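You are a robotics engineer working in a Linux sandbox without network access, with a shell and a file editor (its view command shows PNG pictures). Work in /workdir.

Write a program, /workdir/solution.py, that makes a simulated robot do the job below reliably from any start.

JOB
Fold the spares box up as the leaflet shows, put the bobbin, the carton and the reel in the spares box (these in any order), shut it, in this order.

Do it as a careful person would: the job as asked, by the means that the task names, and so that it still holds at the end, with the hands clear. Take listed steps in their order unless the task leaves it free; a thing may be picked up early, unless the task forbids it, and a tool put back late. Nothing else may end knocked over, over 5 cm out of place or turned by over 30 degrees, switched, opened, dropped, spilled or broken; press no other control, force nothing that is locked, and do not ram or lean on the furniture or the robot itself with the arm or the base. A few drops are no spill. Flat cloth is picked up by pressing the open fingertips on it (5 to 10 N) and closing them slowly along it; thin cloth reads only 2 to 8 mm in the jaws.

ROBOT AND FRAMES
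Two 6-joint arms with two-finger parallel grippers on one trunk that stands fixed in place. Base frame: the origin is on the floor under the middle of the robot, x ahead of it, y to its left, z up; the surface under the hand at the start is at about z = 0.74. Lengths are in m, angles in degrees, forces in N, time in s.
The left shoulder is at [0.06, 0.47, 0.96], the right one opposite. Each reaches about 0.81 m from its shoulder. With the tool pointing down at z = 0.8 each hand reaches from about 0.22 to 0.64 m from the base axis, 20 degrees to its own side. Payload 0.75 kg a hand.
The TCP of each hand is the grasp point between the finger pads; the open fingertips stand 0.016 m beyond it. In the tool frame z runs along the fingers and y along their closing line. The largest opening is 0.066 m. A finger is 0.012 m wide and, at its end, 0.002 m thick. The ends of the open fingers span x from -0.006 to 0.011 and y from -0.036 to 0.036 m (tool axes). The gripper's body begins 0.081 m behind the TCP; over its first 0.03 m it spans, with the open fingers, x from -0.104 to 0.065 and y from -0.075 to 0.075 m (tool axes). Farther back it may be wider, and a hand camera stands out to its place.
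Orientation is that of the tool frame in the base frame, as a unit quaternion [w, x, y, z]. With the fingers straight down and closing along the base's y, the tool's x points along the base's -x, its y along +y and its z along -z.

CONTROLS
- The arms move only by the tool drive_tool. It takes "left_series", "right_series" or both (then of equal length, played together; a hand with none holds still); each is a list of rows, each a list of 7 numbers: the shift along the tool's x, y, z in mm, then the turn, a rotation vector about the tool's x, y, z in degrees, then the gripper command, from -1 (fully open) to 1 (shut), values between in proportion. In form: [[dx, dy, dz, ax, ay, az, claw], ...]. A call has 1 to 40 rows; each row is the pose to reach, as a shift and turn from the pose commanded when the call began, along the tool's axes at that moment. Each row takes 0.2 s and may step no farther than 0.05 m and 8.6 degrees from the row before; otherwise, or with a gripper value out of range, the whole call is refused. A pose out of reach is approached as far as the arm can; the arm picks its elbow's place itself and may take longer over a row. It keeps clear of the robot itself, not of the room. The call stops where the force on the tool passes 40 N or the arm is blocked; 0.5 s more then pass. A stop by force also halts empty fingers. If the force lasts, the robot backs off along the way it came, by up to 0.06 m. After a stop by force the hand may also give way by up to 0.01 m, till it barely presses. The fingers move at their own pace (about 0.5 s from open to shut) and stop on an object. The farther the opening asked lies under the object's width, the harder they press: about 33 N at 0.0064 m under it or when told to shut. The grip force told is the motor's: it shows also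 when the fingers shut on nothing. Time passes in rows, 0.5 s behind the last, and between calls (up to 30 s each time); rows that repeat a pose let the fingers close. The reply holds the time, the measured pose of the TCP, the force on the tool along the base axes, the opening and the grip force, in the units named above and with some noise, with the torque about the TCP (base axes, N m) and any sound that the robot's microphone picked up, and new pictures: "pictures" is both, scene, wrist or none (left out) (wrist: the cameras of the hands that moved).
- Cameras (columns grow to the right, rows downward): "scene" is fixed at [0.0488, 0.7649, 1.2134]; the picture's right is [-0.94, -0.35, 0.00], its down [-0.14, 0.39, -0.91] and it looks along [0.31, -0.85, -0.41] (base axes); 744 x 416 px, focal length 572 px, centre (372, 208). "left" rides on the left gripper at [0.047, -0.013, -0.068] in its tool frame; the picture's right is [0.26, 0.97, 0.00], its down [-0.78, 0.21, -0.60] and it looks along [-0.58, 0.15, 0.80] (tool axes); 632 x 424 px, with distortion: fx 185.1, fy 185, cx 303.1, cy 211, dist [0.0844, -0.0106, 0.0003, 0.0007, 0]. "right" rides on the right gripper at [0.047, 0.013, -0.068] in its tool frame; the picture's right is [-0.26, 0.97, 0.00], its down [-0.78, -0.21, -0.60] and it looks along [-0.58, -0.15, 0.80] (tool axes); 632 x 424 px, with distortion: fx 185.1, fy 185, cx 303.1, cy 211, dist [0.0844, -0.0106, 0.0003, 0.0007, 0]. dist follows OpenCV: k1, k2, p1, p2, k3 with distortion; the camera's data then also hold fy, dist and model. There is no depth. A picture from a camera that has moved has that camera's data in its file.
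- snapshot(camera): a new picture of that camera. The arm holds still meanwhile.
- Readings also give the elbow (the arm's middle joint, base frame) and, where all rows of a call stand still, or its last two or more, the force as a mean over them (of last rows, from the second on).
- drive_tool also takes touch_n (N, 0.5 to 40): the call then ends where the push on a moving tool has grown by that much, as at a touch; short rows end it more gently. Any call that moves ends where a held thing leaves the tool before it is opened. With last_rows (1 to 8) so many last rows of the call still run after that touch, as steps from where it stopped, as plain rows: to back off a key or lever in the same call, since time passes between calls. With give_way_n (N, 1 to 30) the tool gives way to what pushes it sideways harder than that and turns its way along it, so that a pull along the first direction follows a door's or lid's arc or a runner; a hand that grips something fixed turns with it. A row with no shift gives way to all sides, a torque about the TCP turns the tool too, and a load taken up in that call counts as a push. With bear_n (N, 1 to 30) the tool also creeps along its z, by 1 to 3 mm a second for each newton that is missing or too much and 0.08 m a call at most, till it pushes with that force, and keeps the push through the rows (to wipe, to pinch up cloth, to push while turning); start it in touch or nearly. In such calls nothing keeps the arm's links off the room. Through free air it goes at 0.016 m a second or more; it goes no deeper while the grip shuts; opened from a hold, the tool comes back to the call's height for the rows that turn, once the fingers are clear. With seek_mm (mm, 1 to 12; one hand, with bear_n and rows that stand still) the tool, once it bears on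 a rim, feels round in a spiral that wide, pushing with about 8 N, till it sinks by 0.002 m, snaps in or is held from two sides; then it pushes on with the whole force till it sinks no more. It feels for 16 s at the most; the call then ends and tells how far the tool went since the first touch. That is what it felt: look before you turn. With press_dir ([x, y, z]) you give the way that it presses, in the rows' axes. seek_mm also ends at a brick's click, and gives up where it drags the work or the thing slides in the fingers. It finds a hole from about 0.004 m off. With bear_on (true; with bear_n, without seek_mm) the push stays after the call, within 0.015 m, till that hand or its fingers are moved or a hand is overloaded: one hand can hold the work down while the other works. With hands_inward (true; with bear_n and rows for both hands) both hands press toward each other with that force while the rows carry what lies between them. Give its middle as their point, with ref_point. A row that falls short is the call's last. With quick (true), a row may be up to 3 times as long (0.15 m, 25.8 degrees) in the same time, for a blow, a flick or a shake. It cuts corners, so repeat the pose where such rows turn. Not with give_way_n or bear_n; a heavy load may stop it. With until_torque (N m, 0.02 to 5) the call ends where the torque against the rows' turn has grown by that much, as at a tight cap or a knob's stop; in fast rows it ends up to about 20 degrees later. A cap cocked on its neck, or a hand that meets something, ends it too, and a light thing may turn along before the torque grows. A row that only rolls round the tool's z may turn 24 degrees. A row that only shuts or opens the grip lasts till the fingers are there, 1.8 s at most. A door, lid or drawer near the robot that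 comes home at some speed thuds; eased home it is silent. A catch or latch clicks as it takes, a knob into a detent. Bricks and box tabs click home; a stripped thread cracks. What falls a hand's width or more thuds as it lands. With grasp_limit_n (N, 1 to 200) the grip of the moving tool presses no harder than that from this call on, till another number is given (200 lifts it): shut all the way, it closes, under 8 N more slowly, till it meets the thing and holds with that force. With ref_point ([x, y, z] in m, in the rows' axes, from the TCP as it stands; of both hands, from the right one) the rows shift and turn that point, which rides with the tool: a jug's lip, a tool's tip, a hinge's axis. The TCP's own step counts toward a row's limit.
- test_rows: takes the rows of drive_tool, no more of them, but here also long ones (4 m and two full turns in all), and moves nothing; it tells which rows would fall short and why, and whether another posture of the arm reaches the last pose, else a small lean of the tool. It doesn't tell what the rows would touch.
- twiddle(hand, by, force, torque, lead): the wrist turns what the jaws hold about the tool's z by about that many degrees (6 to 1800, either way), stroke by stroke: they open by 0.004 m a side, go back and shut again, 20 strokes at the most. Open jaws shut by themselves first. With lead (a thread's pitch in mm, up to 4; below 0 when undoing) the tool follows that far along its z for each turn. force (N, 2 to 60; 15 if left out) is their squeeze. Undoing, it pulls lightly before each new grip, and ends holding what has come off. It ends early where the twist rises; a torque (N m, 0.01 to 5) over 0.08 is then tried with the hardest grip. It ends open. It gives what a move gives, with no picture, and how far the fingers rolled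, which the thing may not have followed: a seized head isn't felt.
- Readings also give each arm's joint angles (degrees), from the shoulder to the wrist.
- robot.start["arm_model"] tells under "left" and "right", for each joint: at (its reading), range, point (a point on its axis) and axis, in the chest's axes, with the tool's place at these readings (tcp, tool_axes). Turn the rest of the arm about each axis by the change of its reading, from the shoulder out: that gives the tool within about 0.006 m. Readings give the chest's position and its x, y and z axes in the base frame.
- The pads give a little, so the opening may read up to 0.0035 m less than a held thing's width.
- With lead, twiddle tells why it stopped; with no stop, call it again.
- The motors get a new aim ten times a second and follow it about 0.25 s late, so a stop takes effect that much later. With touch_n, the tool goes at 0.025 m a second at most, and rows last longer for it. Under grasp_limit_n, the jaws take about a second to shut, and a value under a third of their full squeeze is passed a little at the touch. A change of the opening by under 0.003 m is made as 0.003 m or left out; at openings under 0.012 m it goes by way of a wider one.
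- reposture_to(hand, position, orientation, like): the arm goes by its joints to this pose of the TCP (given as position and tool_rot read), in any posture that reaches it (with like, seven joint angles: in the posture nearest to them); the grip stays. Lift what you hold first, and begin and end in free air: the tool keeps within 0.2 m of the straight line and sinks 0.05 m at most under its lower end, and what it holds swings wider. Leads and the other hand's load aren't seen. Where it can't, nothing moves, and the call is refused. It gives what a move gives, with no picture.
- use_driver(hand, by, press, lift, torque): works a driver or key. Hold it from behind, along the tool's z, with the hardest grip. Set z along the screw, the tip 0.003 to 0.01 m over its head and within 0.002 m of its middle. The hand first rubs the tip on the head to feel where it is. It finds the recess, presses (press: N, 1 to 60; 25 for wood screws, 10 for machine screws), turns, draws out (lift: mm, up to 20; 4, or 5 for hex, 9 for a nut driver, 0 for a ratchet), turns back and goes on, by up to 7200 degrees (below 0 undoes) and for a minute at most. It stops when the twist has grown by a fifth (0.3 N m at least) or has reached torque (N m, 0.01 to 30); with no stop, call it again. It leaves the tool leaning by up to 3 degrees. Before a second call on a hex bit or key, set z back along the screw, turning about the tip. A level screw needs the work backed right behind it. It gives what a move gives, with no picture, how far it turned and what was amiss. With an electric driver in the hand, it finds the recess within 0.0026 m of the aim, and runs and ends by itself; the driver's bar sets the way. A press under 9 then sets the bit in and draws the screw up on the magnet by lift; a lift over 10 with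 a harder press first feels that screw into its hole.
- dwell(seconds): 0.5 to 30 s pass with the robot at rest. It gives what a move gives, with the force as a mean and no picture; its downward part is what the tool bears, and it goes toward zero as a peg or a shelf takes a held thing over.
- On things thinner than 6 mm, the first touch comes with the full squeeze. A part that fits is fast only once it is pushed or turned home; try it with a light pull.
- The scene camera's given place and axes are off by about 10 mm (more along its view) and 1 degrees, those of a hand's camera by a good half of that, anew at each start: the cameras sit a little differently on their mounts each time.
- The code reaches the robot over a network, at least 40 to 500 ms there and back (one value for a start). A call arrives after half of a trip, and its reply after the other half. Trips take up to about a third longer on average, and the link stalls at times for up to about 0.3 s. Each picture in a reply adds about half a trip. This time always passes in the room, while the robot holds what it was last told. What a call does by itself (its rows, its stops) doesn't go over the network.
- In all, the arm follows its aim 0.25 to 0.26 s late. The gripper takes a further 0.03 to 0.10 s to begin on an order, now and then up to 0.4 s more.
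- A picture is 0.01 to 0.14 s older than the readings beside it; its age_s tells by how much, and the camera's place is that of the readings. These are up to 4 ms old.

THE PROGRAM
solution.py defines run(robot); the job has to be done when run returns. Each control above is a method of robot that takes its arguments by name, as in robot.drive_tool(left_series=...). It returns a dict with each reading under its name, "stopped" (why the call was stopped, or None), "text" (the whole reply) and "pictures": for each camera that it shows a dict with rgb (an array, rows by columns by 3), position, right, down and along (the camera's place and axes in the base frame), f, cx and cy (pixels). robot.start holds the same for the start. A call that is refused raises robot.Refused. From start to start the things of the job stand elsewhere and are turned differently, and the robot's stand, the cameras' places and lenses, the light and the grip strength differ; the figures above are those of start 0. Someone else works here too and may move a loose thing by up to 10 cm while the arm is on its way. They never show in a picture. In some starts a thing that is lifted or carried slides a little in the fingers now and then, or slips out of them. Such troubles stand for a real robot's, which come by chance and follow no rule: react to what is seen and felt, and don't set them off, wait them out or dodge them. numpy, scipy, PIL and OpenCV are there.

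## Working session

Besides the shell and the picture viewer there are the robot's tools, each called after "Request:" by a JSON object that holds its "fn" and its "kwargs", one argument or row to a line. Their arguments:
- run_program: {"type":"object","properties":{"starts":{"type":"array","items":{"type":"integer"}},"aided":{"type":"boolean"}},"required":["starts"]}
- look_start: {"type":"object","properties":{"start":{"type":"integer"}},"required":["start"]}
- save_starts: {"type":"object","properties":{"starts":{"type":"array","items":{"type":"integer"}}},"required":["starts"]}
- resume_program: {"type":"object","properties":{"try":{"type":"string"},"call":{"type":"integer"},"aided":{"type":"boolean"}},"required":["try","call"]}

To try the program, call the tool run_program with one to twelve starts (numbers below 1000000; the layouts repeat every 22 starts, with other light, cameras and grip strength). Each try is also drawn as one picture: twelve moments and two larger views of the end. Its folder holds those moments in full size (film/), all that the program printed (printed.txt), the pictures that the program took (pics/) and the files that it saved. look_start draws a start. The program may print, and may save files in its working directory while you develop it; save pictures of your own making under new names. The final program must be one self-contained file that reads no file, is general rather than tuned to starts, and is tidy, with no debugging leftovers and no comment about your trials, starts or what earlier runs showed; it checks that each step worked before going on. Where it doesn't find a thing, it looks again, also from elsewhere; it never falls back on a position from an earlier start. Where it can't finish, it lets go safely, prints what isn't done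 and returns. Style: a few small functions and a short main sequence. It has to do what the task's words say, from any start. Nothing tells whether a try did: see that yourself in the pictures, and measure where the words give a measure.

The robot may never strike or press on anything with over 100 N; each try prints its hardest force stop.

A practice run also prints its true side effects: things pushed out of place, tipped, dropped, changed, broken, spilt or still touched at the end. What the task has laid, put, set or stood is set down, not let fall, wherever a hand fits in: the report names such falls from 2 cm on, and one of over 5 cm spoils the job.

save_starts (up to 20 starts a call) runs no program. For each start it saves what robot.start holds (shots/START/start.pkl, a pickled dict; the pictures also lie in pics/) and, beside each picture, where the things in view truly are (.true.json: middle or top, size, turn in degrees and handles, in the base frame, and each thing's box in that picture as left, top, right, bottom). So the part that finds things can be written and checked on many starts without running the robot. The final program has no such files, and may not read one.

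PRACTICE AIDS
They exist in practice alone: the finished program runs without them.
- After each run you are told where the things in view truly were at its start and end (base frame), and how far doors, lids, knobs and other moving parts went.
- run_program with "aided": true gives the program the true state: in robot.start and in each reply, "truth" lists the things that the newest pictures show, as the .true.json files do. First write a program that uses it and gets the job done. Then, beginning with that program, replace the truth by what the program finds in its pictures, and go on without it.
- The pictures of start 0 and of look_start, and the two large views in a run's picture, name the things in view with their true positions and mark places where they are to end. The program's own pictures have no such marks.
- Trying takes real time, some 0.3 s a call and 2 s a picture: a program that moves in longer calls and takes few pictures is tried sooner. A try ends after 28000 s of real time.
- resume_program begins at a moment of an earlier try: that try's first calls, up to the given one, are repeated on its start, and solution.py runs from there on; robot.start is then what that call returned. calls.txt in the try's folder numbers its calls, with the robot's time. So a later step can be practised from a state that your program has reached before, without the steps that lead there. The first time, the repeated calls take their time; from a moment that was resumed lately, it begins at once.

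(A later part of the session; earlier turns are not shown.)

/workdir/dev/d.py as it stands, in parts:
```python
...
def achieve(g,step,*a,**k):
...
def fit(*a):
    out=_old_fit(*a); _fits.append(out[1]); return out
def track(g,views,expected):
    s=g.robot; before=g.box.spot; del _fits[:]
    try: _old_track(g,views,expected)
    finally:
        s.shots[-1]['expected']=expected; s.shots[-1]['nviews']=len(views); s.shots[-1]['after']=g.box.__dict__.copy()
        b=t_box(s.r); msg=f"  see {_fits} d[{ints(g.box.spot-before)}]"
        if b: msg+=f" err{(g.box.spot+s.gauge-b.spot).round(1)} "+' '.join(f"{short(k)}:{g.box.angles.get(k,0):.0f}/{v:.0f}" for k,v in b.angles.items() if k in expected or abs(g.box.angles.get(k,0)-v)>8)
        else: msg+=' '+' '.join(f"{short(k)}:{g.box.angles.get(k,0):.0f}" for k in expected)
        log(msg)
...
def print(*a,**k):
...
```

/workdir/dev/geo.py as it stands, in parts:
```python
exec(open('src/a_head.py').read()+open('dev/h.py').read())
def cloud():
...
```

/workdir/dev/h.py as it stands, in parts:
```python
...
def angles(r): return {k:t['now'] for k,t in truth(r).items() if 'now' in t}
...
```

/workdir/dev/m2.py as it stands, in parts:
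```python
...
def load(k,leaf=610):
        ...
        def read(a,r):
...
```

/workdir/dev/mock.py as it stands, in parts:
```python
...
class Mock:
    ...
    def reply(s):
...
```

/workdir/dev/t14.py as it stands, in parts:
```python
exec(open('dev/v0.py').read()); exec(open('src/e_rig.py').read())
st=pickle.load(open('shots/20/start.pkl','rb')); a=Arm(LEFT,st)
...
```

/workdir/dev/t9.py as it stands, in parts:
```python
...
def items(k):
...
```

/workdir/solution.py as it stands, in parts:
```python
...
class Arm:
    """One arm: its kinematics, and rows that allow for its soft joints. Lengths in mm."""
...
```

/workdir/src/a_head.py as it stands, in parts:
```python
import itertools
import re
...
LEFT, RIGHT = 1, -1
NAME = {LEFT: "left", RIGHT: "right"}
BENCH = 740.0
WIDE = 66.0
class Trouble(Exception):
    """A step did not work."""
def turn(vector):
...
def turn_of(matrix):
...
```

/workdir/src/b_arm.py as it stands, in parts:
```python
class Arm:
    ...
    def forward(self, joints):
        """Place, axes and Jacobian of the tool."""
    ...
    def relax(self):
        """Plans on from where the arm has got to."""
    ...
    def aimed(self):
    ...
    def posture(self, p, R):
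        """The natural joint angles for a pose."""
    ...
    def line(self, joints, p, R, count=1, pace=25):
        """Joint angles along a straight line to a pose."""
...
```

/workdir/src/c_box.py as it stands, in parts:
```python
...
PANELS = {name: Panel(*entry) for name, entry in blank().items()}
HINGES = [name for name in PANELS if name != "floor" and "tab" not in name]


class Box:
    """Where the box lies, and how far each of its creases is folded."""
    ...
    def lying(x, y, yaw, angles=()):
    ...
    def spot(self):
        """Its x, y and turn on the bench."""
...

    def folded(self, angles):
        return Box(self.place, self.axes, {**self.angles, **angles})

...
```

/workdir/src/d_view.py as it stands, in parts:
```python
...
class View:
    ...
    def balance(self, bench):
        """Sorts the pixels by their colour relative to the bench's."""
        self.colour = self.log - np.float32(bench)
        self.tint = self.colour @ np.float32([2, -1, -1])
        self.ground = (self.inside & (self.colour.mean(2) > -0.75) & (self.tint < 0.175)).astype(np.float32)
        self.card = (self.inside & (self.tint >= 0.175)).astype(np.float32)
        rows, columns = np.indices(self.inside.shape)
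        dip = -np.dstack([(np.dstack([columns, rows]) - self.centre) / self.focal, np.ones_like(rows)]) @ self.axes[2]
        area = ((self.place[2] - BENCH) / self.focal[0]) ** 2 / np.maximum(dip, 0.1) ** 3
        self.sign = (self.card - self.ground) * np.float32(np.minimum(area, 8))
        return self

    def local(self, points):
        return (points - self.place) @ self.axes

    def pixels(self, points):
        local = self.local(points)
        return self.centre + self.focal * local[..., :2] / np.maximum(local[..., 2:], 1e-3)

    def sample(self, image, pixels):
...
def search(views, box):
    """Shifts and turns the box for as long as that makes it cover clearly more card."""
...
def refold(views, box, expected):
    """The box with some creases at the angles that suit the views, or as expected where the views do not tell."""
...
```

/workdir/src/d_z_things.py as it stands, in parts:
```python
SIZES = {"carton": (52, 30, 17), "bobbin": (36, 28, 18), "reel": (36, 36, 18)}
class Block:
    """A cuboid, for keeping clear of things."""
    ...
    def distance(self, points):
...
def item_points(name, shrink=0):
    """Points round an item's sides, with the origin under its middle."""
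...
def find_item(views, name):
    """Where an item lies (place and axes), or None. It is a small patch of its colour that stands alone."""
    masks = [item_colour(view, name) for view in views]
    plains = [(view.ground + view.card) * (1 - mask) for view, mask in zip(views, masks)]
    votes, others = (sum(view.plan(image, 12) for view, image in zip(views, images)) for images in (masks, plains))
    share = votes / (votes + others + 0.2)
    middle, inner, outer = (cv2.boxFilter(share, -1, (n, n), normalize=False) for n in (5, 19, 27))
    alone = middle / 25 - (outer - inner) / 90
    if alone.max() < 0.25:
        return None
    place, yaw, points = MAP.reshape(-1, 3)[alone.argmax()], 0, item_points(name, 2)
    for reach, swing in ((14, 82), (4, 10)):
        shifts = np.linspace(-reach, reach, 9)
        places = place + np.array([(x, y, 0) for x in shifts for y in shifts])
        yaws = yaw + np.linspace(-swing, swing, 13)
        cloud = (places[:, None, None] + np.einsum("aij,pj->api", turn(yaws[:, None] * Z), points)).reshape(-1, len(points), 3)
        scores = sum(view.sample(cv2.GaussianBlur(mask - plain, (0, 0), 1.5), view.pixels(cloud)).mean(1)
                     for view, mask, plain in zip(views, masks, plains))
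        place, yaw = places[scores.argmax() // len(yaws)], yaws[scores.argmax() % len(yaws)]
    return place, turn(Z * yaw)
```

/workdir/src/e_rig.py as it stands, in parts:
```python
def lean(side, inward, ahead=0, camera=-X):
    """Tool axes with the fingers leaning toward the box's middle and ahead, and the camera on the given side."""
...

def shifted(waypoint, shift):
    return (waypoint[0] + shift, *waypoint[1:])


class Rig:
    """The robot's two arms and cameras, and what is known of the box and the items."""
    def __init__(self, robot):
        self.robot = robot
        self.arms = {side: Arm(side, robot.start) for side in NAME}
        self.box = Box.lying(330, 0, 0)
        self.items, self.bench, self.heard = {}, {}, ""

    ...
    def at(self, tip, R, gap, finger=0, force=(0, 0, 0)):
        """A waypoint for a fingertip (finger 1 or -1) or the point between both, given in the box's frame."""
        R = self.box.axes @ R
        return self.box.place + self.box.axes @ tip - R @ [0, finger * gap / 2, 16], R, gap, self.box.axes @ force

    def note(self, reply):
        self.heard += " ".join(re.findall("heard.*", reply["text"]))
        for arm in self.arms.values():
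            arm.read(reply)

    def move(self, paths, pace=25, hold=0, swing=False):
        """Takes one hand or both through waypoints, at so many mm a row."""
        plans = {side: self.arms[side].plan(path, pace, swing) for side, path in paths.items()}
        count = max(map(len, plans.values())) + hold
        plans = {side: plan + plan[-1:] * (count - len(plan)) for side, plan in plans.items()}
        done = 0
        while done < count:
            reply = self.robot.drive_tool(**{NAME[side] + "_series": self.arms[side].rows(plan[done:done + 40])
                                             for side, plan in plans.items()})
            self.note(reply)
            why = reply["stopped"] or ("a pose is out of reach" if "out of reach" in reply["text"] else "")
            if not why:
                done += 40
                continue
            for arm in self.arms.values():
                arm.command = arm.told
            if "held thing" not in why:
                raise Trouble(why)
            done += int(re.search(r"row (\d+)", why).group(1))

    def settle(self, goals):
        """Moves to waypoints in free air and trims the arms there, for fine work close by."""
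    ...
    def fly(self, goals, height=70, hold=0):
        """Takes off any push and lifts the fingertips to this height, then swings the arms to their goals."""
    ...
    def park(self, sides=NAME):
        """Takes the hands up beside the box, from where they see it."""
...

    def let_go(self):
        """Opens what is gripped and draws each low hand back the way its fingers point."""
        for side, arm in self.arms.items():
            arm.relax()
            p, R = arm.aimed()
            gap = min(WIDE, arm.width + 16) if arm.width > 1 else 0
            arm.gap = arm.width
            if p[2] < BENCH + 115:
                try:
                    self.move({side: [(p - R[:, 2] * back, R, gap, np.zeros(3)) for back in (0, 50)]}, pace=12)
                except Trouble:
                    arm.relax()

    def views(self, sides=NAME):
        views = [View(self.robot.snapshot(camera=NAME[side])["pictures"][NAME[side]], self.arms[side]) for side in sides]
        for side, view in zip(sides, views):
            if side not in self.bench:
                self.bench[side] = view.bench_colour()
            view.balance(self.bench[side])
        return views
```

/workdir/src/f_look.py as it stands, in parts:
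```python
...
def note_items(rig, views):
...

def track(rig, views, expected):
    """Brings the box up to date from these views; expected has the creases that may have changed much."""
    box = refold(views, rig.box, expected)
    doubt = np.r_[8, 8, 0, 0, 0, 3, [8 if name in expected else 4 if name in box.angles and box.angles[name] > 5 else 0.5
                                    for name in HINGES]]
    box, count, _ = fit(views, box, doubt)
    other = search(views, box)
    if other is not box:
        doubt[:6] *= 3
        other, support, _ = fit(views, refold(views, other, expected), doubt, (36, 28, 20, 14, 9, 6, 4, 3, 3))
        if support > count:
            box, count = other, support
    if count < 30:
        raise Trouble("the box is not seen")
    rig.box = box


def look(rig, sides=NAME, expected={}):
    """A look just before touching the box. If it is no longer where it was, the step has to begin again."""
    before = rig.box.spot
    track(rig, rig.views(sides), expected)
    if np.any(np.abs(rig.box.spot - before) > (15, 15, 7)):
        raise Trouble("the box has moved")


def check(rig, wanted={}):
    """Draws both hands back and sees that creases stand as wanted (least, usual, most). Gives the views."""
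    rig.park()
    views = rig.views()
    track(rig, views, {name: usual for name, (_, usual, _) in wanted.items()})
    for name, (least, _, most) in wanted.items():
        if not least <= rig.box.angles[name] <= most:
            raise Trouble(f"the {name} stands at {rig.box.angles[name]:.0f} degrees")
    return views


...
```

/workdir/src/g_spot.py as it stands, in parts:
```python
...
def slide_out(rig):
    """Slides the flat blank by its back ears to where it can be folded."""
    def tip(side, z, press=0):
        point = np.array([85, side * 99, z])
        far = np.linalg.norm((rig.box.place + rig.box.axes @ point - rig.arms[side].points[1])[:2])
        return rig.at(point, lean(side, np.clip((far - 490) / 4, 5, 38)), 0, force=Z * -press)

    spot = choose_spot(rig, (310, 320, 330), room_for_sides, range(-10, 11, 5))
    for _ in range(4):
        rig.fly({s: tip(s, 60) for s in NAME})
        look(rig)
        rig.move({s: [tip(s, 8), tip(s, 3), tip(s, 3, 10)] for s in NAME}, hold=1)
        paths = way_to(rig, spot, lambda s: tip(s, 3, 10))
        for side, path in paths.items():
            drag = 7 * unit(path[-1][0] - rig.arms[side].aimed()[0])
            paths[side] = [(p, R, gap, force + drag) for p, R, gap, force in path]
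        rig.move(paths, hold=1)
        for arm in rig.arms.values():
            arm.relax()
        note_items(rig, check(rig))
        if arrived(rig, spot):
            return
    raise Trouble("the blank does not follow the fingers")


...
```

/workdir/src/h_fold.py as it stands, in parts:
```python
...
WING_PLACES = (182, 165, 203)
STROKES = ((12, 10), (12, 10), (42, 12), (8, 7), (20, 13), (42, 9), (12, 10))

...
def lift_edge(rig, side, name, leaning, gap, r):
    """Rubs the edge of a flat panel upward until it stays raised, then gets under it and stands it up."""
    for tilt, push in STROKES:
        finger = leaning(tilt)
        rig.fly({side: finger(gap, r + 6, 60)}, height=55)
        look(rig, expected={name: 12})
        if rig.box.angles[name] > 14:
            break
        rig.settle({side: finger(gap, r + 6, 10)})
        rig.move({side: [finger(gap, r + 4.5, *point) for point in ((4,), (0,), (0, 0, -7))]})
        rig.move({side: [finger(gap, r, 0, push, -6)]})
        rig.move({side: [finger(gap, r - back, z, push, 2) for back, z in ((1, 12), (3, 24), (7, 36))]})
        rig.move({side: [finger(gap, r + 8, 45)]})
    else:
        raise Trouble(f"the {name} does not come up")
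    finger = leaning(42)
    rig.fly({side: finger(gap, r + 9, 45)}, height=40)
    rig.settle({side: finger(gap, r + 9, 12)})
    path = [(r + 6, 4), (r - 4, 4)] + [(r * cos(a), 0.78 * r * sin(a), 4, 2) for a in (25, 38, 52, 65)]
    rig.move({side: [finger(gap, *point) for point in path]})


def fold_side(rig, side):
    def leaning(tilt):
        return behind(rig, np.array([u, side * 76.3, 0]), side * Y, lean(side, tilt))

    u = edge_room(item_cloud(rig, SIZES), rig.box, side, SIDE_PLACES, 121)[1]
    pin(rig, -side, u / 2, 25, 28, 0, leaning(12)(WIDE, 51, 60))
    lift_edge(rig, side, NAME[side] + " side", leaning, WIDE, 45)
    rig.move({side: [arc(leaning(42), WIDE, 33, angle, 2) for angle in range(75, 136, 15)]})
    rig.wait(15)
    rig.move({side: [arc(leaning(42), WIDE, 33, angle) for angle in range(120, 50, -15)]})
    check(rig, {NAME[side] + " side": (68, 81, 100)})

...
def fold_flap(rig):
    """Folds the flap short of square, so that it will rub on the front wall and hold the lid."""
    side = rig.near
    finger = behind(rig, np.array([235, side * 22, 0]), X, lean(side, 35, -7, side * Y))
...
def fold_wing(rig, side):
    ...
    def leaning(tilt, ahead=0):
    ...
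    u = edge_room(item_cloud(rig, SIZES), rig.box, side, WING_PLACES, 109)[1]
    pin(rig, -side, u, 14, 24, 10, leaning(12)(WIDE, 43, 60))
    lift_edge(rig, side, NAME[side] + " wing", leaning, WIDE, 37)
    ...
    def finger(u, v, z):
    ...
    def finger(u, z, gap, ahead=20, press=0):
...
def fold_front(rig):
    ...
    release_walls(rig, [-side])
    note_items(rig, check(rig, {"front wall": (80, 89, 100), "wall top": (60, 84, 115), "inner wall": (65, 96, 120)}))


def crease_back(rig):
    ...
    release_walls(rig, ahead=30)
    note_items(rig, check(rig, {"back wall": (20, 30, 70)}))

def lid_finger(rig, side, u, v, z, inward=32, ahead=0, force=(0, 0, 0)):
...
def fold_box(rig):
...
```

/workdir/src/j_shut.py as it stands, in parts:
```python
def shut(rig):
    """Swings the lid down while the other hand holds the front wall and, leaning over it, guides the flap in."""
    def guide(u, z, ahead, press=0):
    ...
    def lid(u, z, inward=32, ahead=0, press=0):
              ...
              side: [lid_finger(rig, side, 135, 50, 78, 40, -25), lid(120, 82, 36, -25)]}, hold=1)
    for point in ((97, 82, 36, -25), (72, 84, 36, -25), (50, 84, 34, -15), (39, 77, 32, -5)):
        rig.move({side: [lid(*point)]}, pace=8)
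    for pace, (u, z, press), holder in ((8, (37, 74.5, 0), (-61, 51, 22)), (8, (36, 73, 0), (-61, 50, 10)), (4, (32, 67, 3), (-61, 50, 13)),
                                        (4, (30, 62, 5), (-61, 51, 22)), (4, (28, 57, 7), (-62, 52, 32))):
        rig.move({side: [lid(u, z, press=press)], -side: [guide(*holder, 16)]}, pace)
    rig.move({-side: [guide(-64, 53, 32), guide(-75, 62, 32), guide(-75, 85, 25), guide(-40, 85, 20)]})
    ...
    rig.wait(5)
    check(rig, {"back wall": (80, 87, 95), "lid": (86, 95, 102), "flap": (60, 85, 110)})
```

View /workdir/v/leaf0.png

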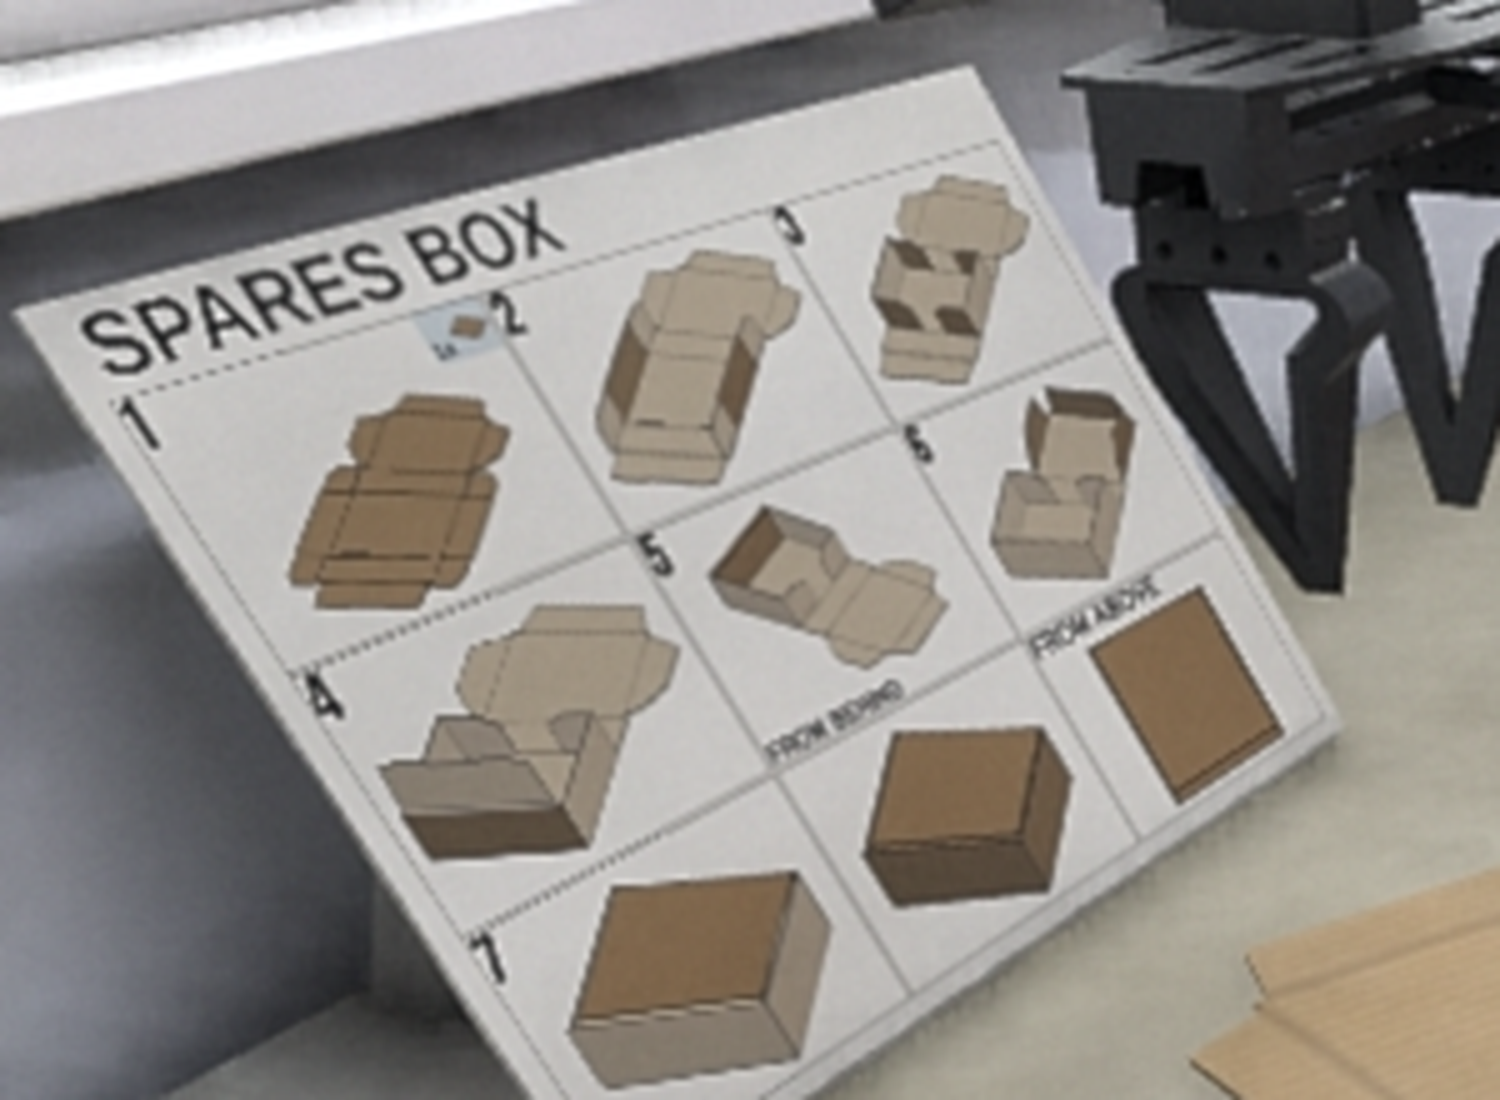

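```bash
cd /workdir; grep -h "  see" runs/041_*/log.txt | sed 's/ d\[.*//' | awk '{print $2 $3}' | tr -d '[]' | tr '\n' ' '; echo
python3 - <<'P'
import re
def sub(f,a,b):
    s=open(f).read(); assert s.count(a)==1,(f,a,s.count(a)); open(f,'w').write(s.replace(a,b))
H='src/h_fold.py'
sub(H,"STROKES = ((12, 10), (12, 10), (42, 12), (8, 7), (20, 13), (42, 9), (12, 10))","STROKES = ((10, 14), (16, 16), (6, 12), (20, 18), (10, 16), (14, 12), (10, 14))")
sub(H,"""        look(rig, expected={name: 12})
        if rig.box.angles[name] > 14:
            break
        rig.settle({side: finger(gap, r + 6, 10)})
        rig.move({side: [finger(gap, r + 4.5, *point) for point in ((4,), (0,), (0, 0, -7))]})
        rig.move({side: [finger(gap, r, 0, push, -6)]})
        rig.move({side: [finger(gap, r - back, z, push, 2) for back, z in ((1, 12), (3, 24), (7, 36))]})
        rig.move({side: [finger(gap, r + 8, 45)]})
""","""        look(rig, [side], {name: 12})
        if rig.box.angles[name] > 11:
            break
        rig.settle({side: finger(gap, r + 6, 10)})
        rig.move({side: [finger(gap, r + 4, *point) for point in ((4,), (0,), (0, 0, -6))]})
        rig.move({side: [finger(gap, r, 0, push, -5)]})
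        rig.move({side: [finger(gap, np.sqrt(r ** 2 - (0.85 * z) ** 2), z, push) for z in (0, 3, 6, 10, 14, 18, 22, 26, 30)]})
        rig.move({side: [finger(gap, r + 8, 33), finger(gap, r + 8, 55)]})
""")
sub(H,"path = [(r + 6, 4), (r - 4, 4)]","path = [(r + 6, 3), (r - 4, 3)]")
sub(H,"leaning(12)(WIDE, 51, 60)","leaning(10)(WIDE, 51, 60)"); sub(H,"leaning(12)(WIDE, 43, 60)","leaning(10)(WIDE, 43, 60)")
sub(H,"""    note_items(rig, check(rig, {"front wall": (80, 89, 100), "wall top": (60, 84, 115), "inner wall": (65, 96, 120)}))
""","""    check(rig, {"front wall": (80, 89, 100), "wall top": (60, 81, 115), "inner wall": (65, 98, 120)})
    rig.box = rig.box.folded(LOCKED)
""")
sub(H,"""note_items(rig, check(rig, {"back wall": (20, 30, 70)}))""","""check(rig, {"back wall": (20, 30, 70)})""")
G='src/g_spot.py'
s=open(G).read().replace("note_items(rig, check(rig))","check(rig)"); open(G,'w').write(s)
sub('src/d_view.py',"self.sign = (self.card - self.ground) * np.float32(np.minimum(area, 8))","self.sign = (self.card * (self.colour.mean(2) > -0.9) - self.ground) * np.float32(np.minimum(area, 8))")
sub('src/c_box.py','''HINGES = [name for name in PANELS if name != "floor" and "tab" not in name]
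''','''HINGES = [name for name in PANELS if name != "floor" and "tab" not in name]
LOCKED = {"wall top": 81, "inner wall": 98}
''')
sub('src/c_box.py','''    def folded(self, angles):''','''    def local(self, points):
        return (points - self.place) @ self.axes

    def world(self, point):
        return self.place + self.axes @ point

    def folded(self, angles):''')
sub(G,"np.linalg.norm((rig.box.place + rig.box.axes @ point - rig.arms[side].points[1])[:2])","np.linalg.norm((rig.box.world(point) - rig.arms[side].points[1])[:2])")
F='src/f_look.py'
s=open(F).read(); i=s.index("def track("); j=s.index("def look(")
s=s[:i]+'''def track(rig, views, expected):
    """Brings the box up to date from these views; expected has the creases that may have changed much."""
    doubt = np.r_[8, 8, 0, 0, 0, 3, [8 if name in expected else 4 if rig.box.angles.get(name, 0) > 5 and name not in LOCKED else 0.5
                                    for name in HINGES]]
    box, count, _ = fit(views, refold(views, rig.box, expected), doubt)
    if count < 50 * len(views) or search(views, box) is not box:
        doubt[:6] *= 3
        for guess in (box, rig.box, rig.box.folded(expected)):
            other, support, _ = fit(views, refold(views, search(views, guess), expected), doubt, (36, 28, 20, 14, 9, 6, 4, 3, 3))
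            if support > count:
                box, count = other, support
    if count < 30 * len(views):
        raise Trouble("the box is not seen")
    rig.box = box


'''+s[j:]
open(F,'w').write(s)
sub(F,'''stand as wanted (least, usual, most). Gives the views."""
    rig.park()
    views = rig.views()
''','''stand as wanted (least, usual, most)."""
    rig.park()
    views = rig.views()
    note_items(rig, views)
''')
sub(F,'''degrees")
    return views
''','''degrees")
''')
E='src/e_rig.py'
sub(E,'''def shifted(waypoint, shift):
    return (waypoint[0] + shift, *waypoint[1:])


''','')
sub(E,'self.items, self.bench, self.heard = {}, {}, ""','self.items, self.bench = {}, {}')
sub(E,'''        self.heard += " ".join(re.findall("heard.*", reply["text"]))
''','')
sub(E,"self.box.place + self.box.axes @ tip - R","self.box.world(tip) - R")
sub(E,"def move(self, paths, pace=25, hold=0, swing=False):","def move(self, paths, pace=25, hold=0, swing=False, loaded=False, **options):")
sub(E,"""for side, plan in plans.items()})
            self.note(reply)""","""for side, plan in plans.items()}, **options)
            self.note(reply)""")
sub(E,'if "held thing" not in why:','if loaded or "held thing" not in why:')
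s=open(E).read(); i=s.index("    def let_go("); j=s.index("    def views(")
s=s[:i]+'''    def let_go(self):
        """Sets down what is carried, opens what is gripped and draws each low hand back the way its fingers point."""
        for side, arm in self.arms.items():
            arm.relax()
            p, R = arm.aimed()
            if arm.gap == 0 and arm.width > 14:
                with contextlib.suppress(Trouble):
                    self.move({side: [(np.r_[p[:2], BENCH + 18], R, 0, np.zeros(3))]}, pace=5, touch_n=6)
                arm.relax()
                p, R = arm.aimed()
            arm.gap, gap = arm.width, min(WIDE, arm.width + 16) if arm.width > 1 else 0
            if p[2] < BENCH + 115:
                with contextlib.suppress(Trouble):
                    self.move({side: [(p - R[:, 2] * back, R, gap, np.zeros(3)) for back in (0, 50)]}, pace=12)
                arm.relax()

'''+s[j:]
open(E,'w').write(s)
sub('src/a_head.py','import itertools','import contextlib\nimport itertools')
sub('src/d_z_things.py',"    return place, turn(Z * yaw)","    return place, turn(Z * yaw * (name != \"reel\"))")
P
cat > src/i_items.py <<'P'
SLOTS = {"carton": (30, 28), "bobbin": (-25, 28), "reel": (5, -35)}
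LOOKOUTS = ((40, 200, 170, 10, 0), (130, 170, 170, 20, 28), (-30, 130, 170, 25, -15), (20, 280, 170, -10, 10), (170, 150, 190, 35, 30))


def hand_points(gap):
    """Points all over the fingers, their rail, both cameras and the motor, in the tool's frame."""
    fingers = [(x * (6 + 0.35 * d), y * (gap / 2 + back * (2 + 0.36 * d)), 16 - d)
               for d in range(0, 81, 8) for x in (-1, 0, 1) for y in (-1, 1) for back in (0, 1)]
    bodies = (((-30, 38), (-72, 72), (-101, -69)), ((40, 66), (-23, 23), (-99, -71)),
              ((-110, -60), (-21, 21), (-150, -97)), ((-27, 27), (-27, 27), (-180, -100)))
    return np.vstack([fingers] + [list(itertools.product(*(np.linspace(a, b, (b - a) // 18 + 2) for a, b in body))) for body in bodies])


def obstacles(rig, name):
    """The box's panels, the other items, the robot's trunk and the room that the leaflet may take up."""
    frames = rig.box.frames()
    blocks = [Block(*frames[key][::-1], panel.points.min(0), panel.points.max(0))
              for key, panel in PANELS.items() if key in HINGES and "front ear" not in key]
    blocks += [Block(*rig.items[key], item_points(key).min(0), item_points(key).max(0)) for key in rig.items if key != name]
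    far = max(600, rig.items[name][0][0] + 40)
    return blocks + [Block((0, 0, BENCH), np.eye(3), (-300, -600, 0), (175, 600, 100)),
                     Block((far, 0, BENCH), turn(Y * 25), (0, -600, -100), (300, 600, 400))]


def margin_in_box(rig, name, place, axes):
    """How far an item lies within the part of the floor that the wings and the flap leave free."""
    u, v, _ = rig.box.local(item_points(name) @ axes.T + place).T
    return min(u.min() + 51, 66 - u.max(), 63 - np.abs(v).max())


def packed(rig, name):
    return name in rig.items and margin_in_box(rig, name, *rig.items[name]) > -2


def holding(place, axes, grasp, gap, back=0, press=0):
    """The waypoint for the hand at an item, or drawn back from it; grasp has the tool's axes in the item's frame."""
    R = axes @ grasp
    return place + Z * (4 + 6 * abs(R[2, 0])) - R[:, 2] * (16 + back), R, gap, Z * -press


def routes(rig, side, start, goal):
    """An item's ways to above its goal: low round the side of the box, or straight over the walls."""
    u, v, _ = rig.box.local(start[0])
    out, end = side * max(side * v, 170), [(goal[0] + Z * 58, goal[1])]
    beside = rig.box.world((min(rig.box.local(goal[0])[0], 10), side * 135, 32))
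    return ([(start[0] + Z * 32, start[1]), (rig.box.world((u, out, 32)), start[1])][:1 + (u > 60)]
            + [(beside, goal[1]), (beside + Z * 29, goal[1])] + end, [(start[0] + Z * 61, start[1])] + end)


class Transfer:
    """Finds a grasp on an item, a goal in the box and a route, within one arm's reach and clear of everything else."""

    def __init__(self, rig, name, side):
        self.rig, self.name, self.side, self.arm = rig, name, side, rig.arms[side]
        self.blocks, self.start = obstacles(rig, name), rig.items[name]
        self.hands = {width: hand_points(min(width + 12, WIDE)) for width in (*SIZES[name][:2], WIDE)}
        self.spots = list(self.free_spots())
        grasps = sorted(self.grasps(), key=lambda option: -option[0])[:14]
        plans = [(score + more, grasp, width, goal) for score, grasp, width in grasps for more, goal in self.goals(grasp, width)]
        for _, self.grasp, width, self.goal in sorted(plans, key=lambda plan: -plan[0])[:150]:
            for self.way, route in enumerate(routes(rig, side, self.start, self.goal)):
                if self.passable(route, width):
                    return
        raise Trouble(f"there is no clear way for the {name}")

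    def clearance(self, points, poses):
        """The least distance from the obstacles of the hand at some poses, or none where it is out of reach."""
        if any(np.linalg.norm(p - 200 * R[:, 2] - self.arm.points[1]) > 572 for p, R, *_ in poses):
            return 0
        cloud = np.vstack([points @ R.T + p for p, R, *_ in poses])
        return min(block.distance(cloud).min() for block in self.blocks)

    def grasps(self):
        for yaw, tilt in itertools.product(range(0, 360, 30 if self.name == "reel" else 90), range(-36, 37, 12)):
            grasp, width = turn(Z * yaw) @ lean(self.side, 0, tilt), SIZES[self.name][yaw % 180 == 0]
            room = self.clearance(self.hands[WIDE], [holding(*self.start, grasp, WIDE, back) for back in (0, 40, 80, 110)])
            if room > 1.5:
                with contextlib.suppress(Trouble):
                    joints = self.arm.posture(*holding(*self.start, grasp, WIDE, 55)[:2])
                    yield min(room, 14) - 0.06 * abs(tilt) - 0.5 * max(width - 38, 0) - 0.01 * abs(joints[5]), grasp, width

    def free_spots(self):
        for u, v, yaw in itertools.product(range(-30, 41, 10), range(-40, 41, 10), range(0, 360, 30)):
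            goal = self.rig.box.world((u, v, 3)), self.rig.box.axes @ turn(Z * yaw)
            if margin_in_box(self.rig, self.name, *goal) > 4:
                room = min(block.distance(item_points(self.name) @ goal[1].T + goal[0]).min() for block in self.blocks)
                if room > 4:
                    yield 0.5 * min(room, 10) - 0.2 * np.hypot(*np.subtract((u, v), SLOTS[self.name])), goal

    def goals(self, grasp, width):
        for score, goal in sorted(self.spots, key=lambda spot: -spot[0])[:200]:
            swing = abs(turn_of(self.start[1].T @ goal[1])[2])
            room = swing < 150 and self.clearance(self.hands[width], [holding(goal[0] + Z * z, goal[1], grasp, 0) for z in (0, 45, 95)])
            if room > 1.5:
                yield score + 1.5 * min(room, 10) - 0.015 * swing, goal

    def passable(self, route, width):
        try:
            joints = [self.arm.posture(*holding(*self.start, self.grasp, WIDE, 110)[:2])]
            for pose in (self.start, *route, self.goal):
                joints += self.arm.line(joints[-1], *holding(*pose, self.grasp, 0)[:2])
        except Trouble:
            return False
        p, R = holding(np.zeros(3), np.eye(3), self.grasp, 0)[:2]
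        points = np.vstack([self.hands[width], (item_points(self.name) - p) @ R])
        smooth = np.abs(np.diff(joints, axis=0)).max() < 16 and np.abs(joints)[:, 4].min() > 12
        return smooth and self.clearance(points, [self.arm.forward(each) for each in joints[5:]]) > 1.5


def locate(rig, name):
    """Looks round the bench until the item is seen."""
    for u, v, z, inward, ahead in LOOKOUTS:
        if name not in rig.items:
            rig.fly({s: rig.at((u, s * v, z), lean(s, inward, ahead), WIDE) for s in NAME}, height=140, hold=1)
            note_items(rig, rig.views())
    if name not in rig.items:
        raise Trouble(f"the {name} is not to be seen")


def approach(rig, name, side):
    """Brings the open hand over an item, and plans anew until the item is seen to lie where it was taken to be."""
    for _ in range(3):
        plan = Transfer(rig, name, side)
        place, axes = rig.items.pop(name)
        p, R, gap, force = holding(place, axes, plan.grasp, WIDE, 110)
        u, v, _ = rig.box.local(p)
        aside = rig.box.axes[:, 1] * side * max(160 - side * v, 0) * (u > 20)
        rig.fly({side: (p + aside, R, gap, force), -side: rig.at((0, -side * 220, 130), lean(-side, 25, -10), WIDE)}, height=110)
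        rig.move({side: [holding(place, axes, plan.grasp, WIDE, back) for back in (110, 55)]}, hold=1)
        seen = find_item(rig.views([side]), name)
        if not seen:
            raise Trouble(f"the {name} is no longer there")
        twist = (turn_of(axes.T @ seen[1])[2] + 90) % 180 - 90
        rig.items[name] = seen[0], axes @ turn(Z * twist)
        if np.linalg.norm(seen[0] - place) < 12 and abs(twist) < 15:
            return plan
        rig.move({side: [(p, R, gap, force), (p + aside, R, gap, force)]})
    raise Trouble(f"the {name} is seen at a new place each time")


def pack(rig, name):
    """Picks an item up and sets it down in the box."""
    locate(rig, name)
    if packed(rig, name):
        return
    side = LEFT if rig.box.local(rig.items[name][0])[1] > 0 else RIGHT
    plan, arm = approach(rig, name, side), rig.arms[side]
    start, (place, axes), grasp = rig.items[name], plan.goal, plan.grasp
    rig.settle({side: holding(*start, grasp, WIDE, 28)})
    rig.move({side: [holding(*start, grasp, gap) for gap in (WIDE, 0)]}, pace=12, hold=1)
    if not 14 < arm.width < 58:
        raise Trouble(f"the {name} is not in the fingers")
    del rig.items[name]
    route = [holding(*pose, grasp, 0) for pose in routes(rig, side, start, plan.goal)[plan.way]]
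    for part in (route[:1], route[1:], [holding(place + Z * 10, axes, grasp, 0)]):
        rig.move({side: part}, pace=18, loaded=True)
        if arm.width < 14:
            raise Trouble(f"the {name} has slipped out")
    rig.move({side: [holding(place, axes, grasp, 0), holding(place - Z, axes, grasp, 0, press=3)]}, pace=6)
    arm.gap, gap = arm.width - 4, min(arm.width + 12, WIDE)
    rig.move({side: [holding(place, axes, grasp, gap)]}, hold=1)
    rig.move({side: [holding(place + Z * z, axes, grasp, gap) for z in (25, 95)]}, pace=18)
    check(rig)
    locate(rig, name)
    if not packed(rig, name):
        raise Trouble(f"the {name} does not lie well in the box")
P
python3 - <<'P'
s=open('/workdir/src/j_shut.py').read()
i=s.index("    side = rig.near"); j=s.index("    for point in ((97")
s=s[:i]+'''    side, holder = rig.near, rig.arms[-rig.near]
    rig.fly({-side: guide(-75, 85, 35), side: lid_finger(rig, side, 150, 130, 85, 45, -20)})
    look(rig)
    rig.settle({-side: guide(-60, 62, 35)})
    rig.move({-side: [guide(-60, 56, 35), guide(-60, 52, 35, 16)]}, hold=1)
    if holder.pose()[0][2] < holder.aimed()[0][2] - 7:
        raise Trouble("the fingers have missed the front wall")
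    axes, origin = rig.box.frames()["lid"]
    u, _, z = rig.box.local(origin + axes @ (155, 0, -30))
    rig.move({side: [lid_finger(rig, side, max(u, 130), v, min(z, 75), inward, -25) for v, inward in ((115, 45), (50, 40))] + [lid(120, 82, 36, -25)]},
             pace=15)
'''+s[j:]
s=s.replace("for pace, (u, z, press), holder in","for pace, (u, z, press), ramp in").replace("guide(*holder, 16)","guide(*ramp, 16)")
s=s.replace('''    check(rig, {"back wall": (80, 87, 95), "lid": (86, 95, 102), "flap": (60, 85, 110)})''','''    check(rig, {"back wall": (80, 88, 97), "lid": (85, 94, 104)})''')
open('/workdir/src/j_shut.py','w').write(s)
P
cat > src/k_main.py <<'P'
def run(robot):
    rig = Rig(robot)
    to_do = ["fold the box", *(f"put the {name} in" for name in SIZES), "shut the box"]
    try:
        achieve(rig, survey)
        fold_box(rig)
        to_do.pop(0)
        for name in SIZES:
            achieve(rig, pack, name, tries=6)
            to_do.pop(0)
        for name in SIZES:
            achieve(rig, pack, name)
        achieve(rig, shut)
        print("The box is folded, packed and shut.")
    except Trouble as why:
        with contextlib.suppress(Trouble):
            rig.park()
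        print(f"Not done: {', '.join(to_do)} ({why})")
P
./b dev/d.py && echo ok
```

```text
201 242 220 219 206 207 234 198 215 201 162 225 238 200 194 196 173 230 176 81 166 119 226 197 108 171 98 277 201 222 161 72 211 241 142 74 242 161 146 142 164 221 173 159 166 182 222 220 101 356 209 372 286 403 189 390 155 227 176 208 162 167 172 115 224 190 177 160 261 209 220 222 211 208 198 187 94 159 126 197 171 82 149 90 204 207 192 153 108 108 105 175 162 116 114 123 137 176 153 182 190 181 158 184 156 175 215 95 281 223 342 187 331 219 8,59 45,69 142 217 170 181 177 207 179 174 157 271 196 174 174 177 159 180 137 250 160 71 146 105 238 174 97 152 111 232 209 226 153 63 208 223 130 62 233 207 139 152 157 138 135 155 206 168 135 139 140 143 135 130 192 213 120 314 201 363 219 293 306 175 334 229 237 258 170 328 192 263 191 160 166 237 173 205 173 226 196 197 189 205 195 201 194 196 149 82 170 148 212 201 102 195 154 220 188 186 195 57 179 204 193 63 192 188 179 75 204 202 185 53 193 
ok
```

```bash
cd /workdir; cat > dev/m3.py <<'P'
import sys,time; sys.path.insert(0,'/workdir/dev')
from m2 import *
ANG={'left side':86,'right side':86,'left front ear':87,'right front ear':87,'left back ear':86,'right back ear':86,'front wall':89,'wall top':81,'inner wall':98,'back wall':48,'lid':17,'flap':68,'left wing':100,'right wing':100}
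def go(k,y=None,jit=0,seed=0):
    ns,m,T=load(k); Box=ns['Box']; turn=ns['turn']; rng=np.random.default_rng(seed+k)
    m.items={n:(np.r_[np.array(T[n]['centre'][:2])*1000,740],turn([0,0,T[n]['yaw']*(n!='reel')])) for n in ns['SIZES']}
    rig=ns['Rig'](m); rig.bench={1:0,-1:0}; rig.box=Box.lying(262,0,0,ANG); rig.items=dict(m.items)
    if jit:
        for n in m.items:
            for _ in range(99):
                p=m.items[n][0]+np.r_[rng.uniform(-jit,jit,2),0]
                if 230<p[0]<600 and (abs(p[1])>60) and all(np.linalg.norm(p-m.items[o][0])>65 for o in m.items if o!=n): break
            m.items[n]=(p,turn([0,0,rng.uniform(0,360)*(n!='reel')]))
        rig.items=dict(m.items)
    spot=ns['choose_spot'](rig,(360,),ns['room_for_lid']); 
    if y is not None: spot[1]=y
    rig.box=Box.lying(*spot,ANG); m.pose=spot; m.leaf=max(610,*(p[0][0]+50 for p in m.items.values()))
    ns['Rig'].views=lambda g,sides=0:[]; ns['track']=lambda *a:0; ns['find_item']=lambda v,n:m.items[n]
    st={}; oread=ns['Arm'].read
    def read(a,r):
        oread(a,r)
        if a.width<.1: a.width=st['w']; m.items[st['n']]=(st['p'].goal[0]*[1,1,0]+[0,0,740],st['p'].goal[1])
    ns['Arm'].read=read; TR=ns['Transfer']
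    def Transfer(rig,name,side):
        t=time.time(); p=TR(rig,name,side); st.update(p=p,n=name,w=ns['SIZES'][name][int(abs(p.grasp[1,1])>.7)]-1,t=time.time()-t); return p
    ns['Transfer']=Transfer
    ocloud=m.cloud
    def cloud(h,q):
        P,n=ocloud(h,q)
        if 'p' in st: st['c']=min(st.get('c',99),min(b.distance(P[::3]).min() for b in st['p'].blocks[:-2]))
        return P,n
    m.cloud=cloud; rig.park(); out=f'{k:2d} y={spot[1]:.0f}'
    for n in ns['SIZES']:
        st.clear()
        try:
            loc=rig.box.local(m.items[n][0]); ns['pack'](rig,n); p=st['p']; g=rig.box.local(p.goal[0])
            out+=f" | {n[:3]}({loc[0]:.0f},{loc[1]:.0f}) w{st['w']+1} t{np.degrees(np.arcsin(p.grasp[2,0])):.0f} way{p.way} ->({g[0]:.0f},{g[1]:.0f}) c{st['c']:.0f} {st['t']:.1f}s"
        except ns['Trouble'] as e: out+=f' | {n[:3]}({loc[0]:.0f},{loc[1]:.0f}) FAIL {e}'
    print(out,flush=True)
if __name__=='__main__':
    for k in eval(sys.argv[1]): go(k,*map(eval,sys.argv[2:]))
P
./b dev/d.py; (timeout 550 python3 dev/m3.py "range(0,11)" > v/m0.txt 2>&1 & timeout 550 python3 dev/m3.py "range(11,22)" > v/m1.txt 2>&1; wait); cat v/m0.txt v/m1.txt | cut -c1-200
```

```text
 0 y=-25 | car(77,233) w30 t12 way0 ->(20,30) c12 3.2s | bob(115,311) w36 t0 way0 ->(-30,20) c9 2.6s | ree(-95,-193) w36 t0 way0 ->(0,-40) c18 8.3s
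 1 y=-45 | car(161,163) w52 t-12 way0 ->(20,10) c10 2.4s | bob(-31,215) w36 t0 way0 ->(-30,30) c8 1.7s | ree(19,-161) w36 t0 way0 ->(0,-40) c10 4.9s
 2 y=25 | car(43,185) w30 t0 way0 ->(30,30) c11 5.3s | bob(-51,177) w36 t0 way0 ->(-20,20) c14 5.4s | ree(-9,-197) w36 t0 way0 ->(0,-40) c18 5.8s
 3 y=5 | car(224,181) w52 t-12 way0 ->(20,30) c9 2.8s | bob(98,171) w36 t-12 way0 ->(-30,20) c8 4.2s | ree(43,-163) w36 t0 way0 ->(0,-40) c18 7.1s
 4 y=-65 | car(63,195) w30 t-24 way0 ->(20,20) c15 2.0s | bob(149,135) w28 t36 way0 ->(-20,-20) c4 1.4s | ree(5,-183) w36 t0 way0 ->(20,-30) c6 4.7s
 5 y=25 | car(151,232) w30 t0 way0 ->(30,30) c11 6.9s | bob(-43,267) w36 t0 way0 ->(-20,20) c13 5.4s | ree(48,-167) w36 t0 way0 ->(0,-40) c18 5.5s
 6 y=25 | car(133,209) w30 t-12 way0 ->(30,20) c10 5.5s | bob(-47,218) w36 t0 way0 ->(-20,20) c13 5.0s | ree(145,-184) w36 t0 way0 ->(0,-40) c-1 5.9s
 7 y=-25 | car(209,261) w30 t24 way0 ->(20,30) c12 3.4s | bob(38,258) w36 t0 way0 ->(-30,20) c6 2.6s | ree(-23,-183) w36 t0 way0 ->(0,-40) c18 7.9s
 8 y=-25 | car(81,194) w30 t-12 way0 ->(30,20) c10 3.3s | bob(-54,205) w36 t0 way0 ->(-20,20) c14 2.5s | ree(-3,-262) w36 t0 way0 ->(0,-40) c18 8.1s
 9 y=-65 | car(193,117) w52 t36 way0 ->(0,10) c2 1.3s | bob(54,161) w28 t36 way0 ->(0,-40) c7 1.1s | ree(-76,-177) w36 t-12 way0 ->(40,-30) c1 2.1s
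10 y=45 | car(-43,260) w30 t0 way0 ->(30,30) c11 5.7s | bob(174,223) w36 t0 way0 ->(-20,20) c13 6.4s | ree(8,-168) w36 t0 way0 ->(0,-40) c18 4.3s
11 y=-45 | car(72,179) w30 t-12 way0 ->(20,10) c11 2.6s | bob(251,165) w28 t-36 way0 ->(-10,-30) c-1 1.1s | ree(76,-267) FAIL there is no clear way for the reel
12 y=55 | car(61,250) w30 t0 way0 ->(30,30) c11 6.4s | bob(-8,250) w36 t0 way0 ->(-20,20) c13 6.8s | ree(65,-172) w36 t12 way0 ->(0,-30) c13 2.7s
13 y=-45 | car(155,181) w30 t-12 way0 ->(20,10) c11 3.2s | bob(78,168) w36 t0 way0 ->(-30,30) c8 1.7s | ree(-18,-267) w36 t0 way0 ->(0,-40) c10 5.8s
14 y=-65 | car(66,184) w30 t24 way0 ->(20,20) c15 2.0s | bob(231,151) w28 t36 way0 ->(30,-30) c1 2.0s | ree(-81,-235) w36 t12 way0 ->(-20,-30) c8 3.0s
15 y=-65 | car(231,204) w30 t36 way0 ->(30,20) c11 1.8s | bob(60,160) w36 t-12 way0 ->(-20,30) c6 2.3s | ree(-66,-245) w36 t0 way0 ->(0,-30) c11 8.0s
16 y=-65 | car(102,190) w30 t-12 way0 ->(10,20) c12 2.2s | bob(-82,154) w28 t36 way0 ->(0,-40) c4 1.3s | ree(164,-179) w36 t0 way0 ->(40,-20) c-0 2.3s
17 y=-65 | car(184,146) w30 t-24 way0 ->(20,0) c15 1.5s | bob(44,201) w28 t-12 way0 ->(-20,40) c2 1.4s | ree(120,-162) w36 t0 way0 ->(-20,-30) c8 5.7s
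18 y=25 | car(-29,206) w30 t0 way0 ->(30,30) c11 4.9s | bob(49,171) w36 t0 way0 ->(-20,20) c13 5.0s | ree(1,-168) w36 t0 way0 ->(0,-40) c18 5.3s
19 y=25 | car(54,194) w30 t0 way0 ->(30,30) c11 5.6s | bob(223,181) w36 t-12 way0 ->(-20,20) c9 2.6s | ree(12,-213) w36 t0 way0 ->(0,-40) c18 5.3s
20 y=-5 | car(170,173) w30 t0 way0 ->(30,30) c11 4.3s | bob(93,196) w36 t0 way0 ->(-20,20) c13 3.7s | ree(103,-167) w36 t0 way0 ->(0,-30) c11 7.3s
3 fly<approach [1, -1]  roll=164
4 approach<pack [1]  roll=164
5 settle<pack [1]  roll=164
6 pack<go [1]  roll=164
7 pack<go [1]  roll=164
8 pack<go [1]  roll=164
21 y=25 | car(120,183) w30 t0 way0 ->(30,30) c11 6.2s | bob(244,202) w28 t-12 way0 ->(-20,30) c9 4.4s | ree(-24,-174) w36 t0 way0 ->(0,-30) c11 5.9s
```

```bash
cd /workdir; python3 - <<'P'
s=open('dev/m3.py').read()
s=s.replace("""        if 'p' in st: st['c']=min(st.get('c',99),min(b.distance(P[::3]).min() for b in st['p'].blocks[:-2]))
""","""        if 'p' in st:
            d=[b.distance(P[::3]).min() for b in st['p'].blocks[:-2]]
            if min(d)<st.get('c',99): st['c']=min(d); st['at']=(f"@{rig.robot.n+1-st['n0']}:{h}:{np.argmin(d)}" if min(d)<6 else '')
""").replace("st.clear()","st.clear(); st['n0']=rig.robot.n").replace("c{st['c']:.0f} {st['t']:.1f}s","c{st['c']:.0f}{st['at']}")
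open('dev/m3.py','w').write(s)
P
(timeout 550 python3 dev/m3.py "[4,9,11,14,15,16,17,6]" -25 > v/m0.txt 2>&1 & timeout 550 python3 dev/m3.py "[4,9,11,14,15,16,17,1,13]" -5 > v/m1.txt 2>&1; wait); cat v/m0.txt v/m1.txt | cut -c1-200; python3 -c "
exec(open('solution.py').read()); print(list(enumerate(k for k in HINGES if 'front ear' not in k))); import pickle; print(Arm(1,pickle.load(open('shots/0/start.pkl','rb'))).range)"
```

```text
 4 y=-25 | car(63,155) w30 t-12 way0 ->(30,20) c10 | bob(149,95) w28 t36 way0 ->(-20,-20) c7 | ree(5,-223) w36 t0 way0 ->(20,-30) c6@10:-1:12
 9 y=-25 | car(193,77) w52 t36 way0 ->(0,10) c2@9:1:6 | bob(54,121) w28 t12 way0 ->(-10,-30) c10 | ree(-76,-217) w36 t12 way0 ->(40,-30) c8
11 y=-25 | car(72,159) w30 t-12 way0 ->(30,20) c10 | bob(251,145) w28 t-36 way0 ->(-10,-20) c-1@9:1:2 | ree(76,-287) w36 t-12 way0 ->(40,-30) c1@11:-1:5
14 y=-25 | car(66,144) w30 t-24 way1 ->(20,20) c15 | bob(231,111) FAIL there is no clear way for the bobbin | ree(-81,-275) w36 t0 way0 ->(0,-30) c11
15 y=-25 | car(231,164) w52 t-24 way0 ->(30,0) c10 | bob(60,120) w28 t-24 way0 ->(-10,20) c8 | ree(-66,-285) w36 t12 way0 ->(-10,-40) c10
16 y=-25 | car(102,150) w30 t12 way0 ->(20,10) c4@10:1:7 | bob(-82,114) w36 t0 way0 ->(-30,20) c5@5:1:0 | ree(164,-219) w36 t0 way0 ->(0,-40) c9
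17 y=-25 | car(184,106) w30 t-24 way0 ->(20,0) c15 | bob(44,161) w36 t0 way0 ->(-30,20) c10 | ree(120,-202) w36 t0 way0 ->(-10,-30) c5@10:-1:2
 6 y=-25 | car(133,259) w30 t-12 way0 ->(30,20) c10 | bob(-47,268) w36 t0 way0 ->(-20,20) c13 | ree(145,-134) w36 t12 way0 ->(0,-30) c13
 4 y=-5 | car(63,135) w30 t-24 way0 ->(20,30) c11 | bob(149,75) FAIL there is no clear way for the bobbin | ree(5,-243) w36 t0 way0 ->(0,-30) c11
 9 y=-5 | car(193,57) FAIL there is no clear way for the carton | bob(54,101) FAIL there is no clear way for the bobbin | ree(-76,-237) w36 t0 way0 ->(0,-30) c11
11 y=-5 | car(72,139) w30 t12 way0 ->(20,10) c4@10:1:7 | bob(251,125) FAIL there is no clear way for the bobbin | ree(76,-307) w36 t0 way0 ->(0,-40) c10
14 y=-5 | car(66,124) w52 t-24 way1 ->(30,20) c14 | bob(231,91) FAIL there is no clear way for the bobbin | ree(-81,-295) w36 t0 way0 ->(0,-30) c11
15 y=-5 | car(231,144) w52 t-24 way0 ->(30,20) c14 | bob(60,100) FAIL there is no clear way for the bobbin | ree(-66,-305) w36 t0 way0 ->(0,-30) c11
8 pack<go [1]  roll=172
9 pack<go [1]  roll=171
10 pack<go [1]  roll=171
11 pack<go [1]  roll=171
16 y=-5 | car(102,130) FAIL a path is out of the left arm's reach | bob(-82,94) FAIL a path is out of the left arm's reach | ree(164,-239) FAIL a path is out of the left arm's reach
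17 y=-5 | car(184,86) w30 t-24 way0 ->(20,0) c5@5:1:4 | bob(44,141) w36 t0 way0 ->(-30,20) c7 | ree(120,-222) w36 t0 way0 ->(-10,-30) c5@10:-1:2
 1 y=-5 | car(161,123) w52 t-12 way0 ->(20,20) c8 | bob(-31,175) w36 t12 way0 ->(-30,20) c10 | ree(19,-201) w36 t0 way0 ->(0,-40) c18
13 y=-5 | car(155,141) w30 t12 way0 ->(20,10) c4@10:1:7 | bob(78,128) w36 t12 way0 ->(-30,20) c10 | ree(-18,-307) w36 t0 way0 ->(0,-40) c10
[(0, 'front wall'), (1, 'wall top'), (2, 'inner wall'), (3, 'back wall'), (4, 'lid'), (5, 'flap'), (6, 'left side'), (7, 'left back ear'), (8, 'left wing'), (9, 'right side'), (10, 'right back ear'), (11, 'right wing')]
[[-175.  175.]
 [-104.   70.]
 [   2.  178.]
 [-175.  175.]
 [-105.  126.]
 [-175.  175.]]
```

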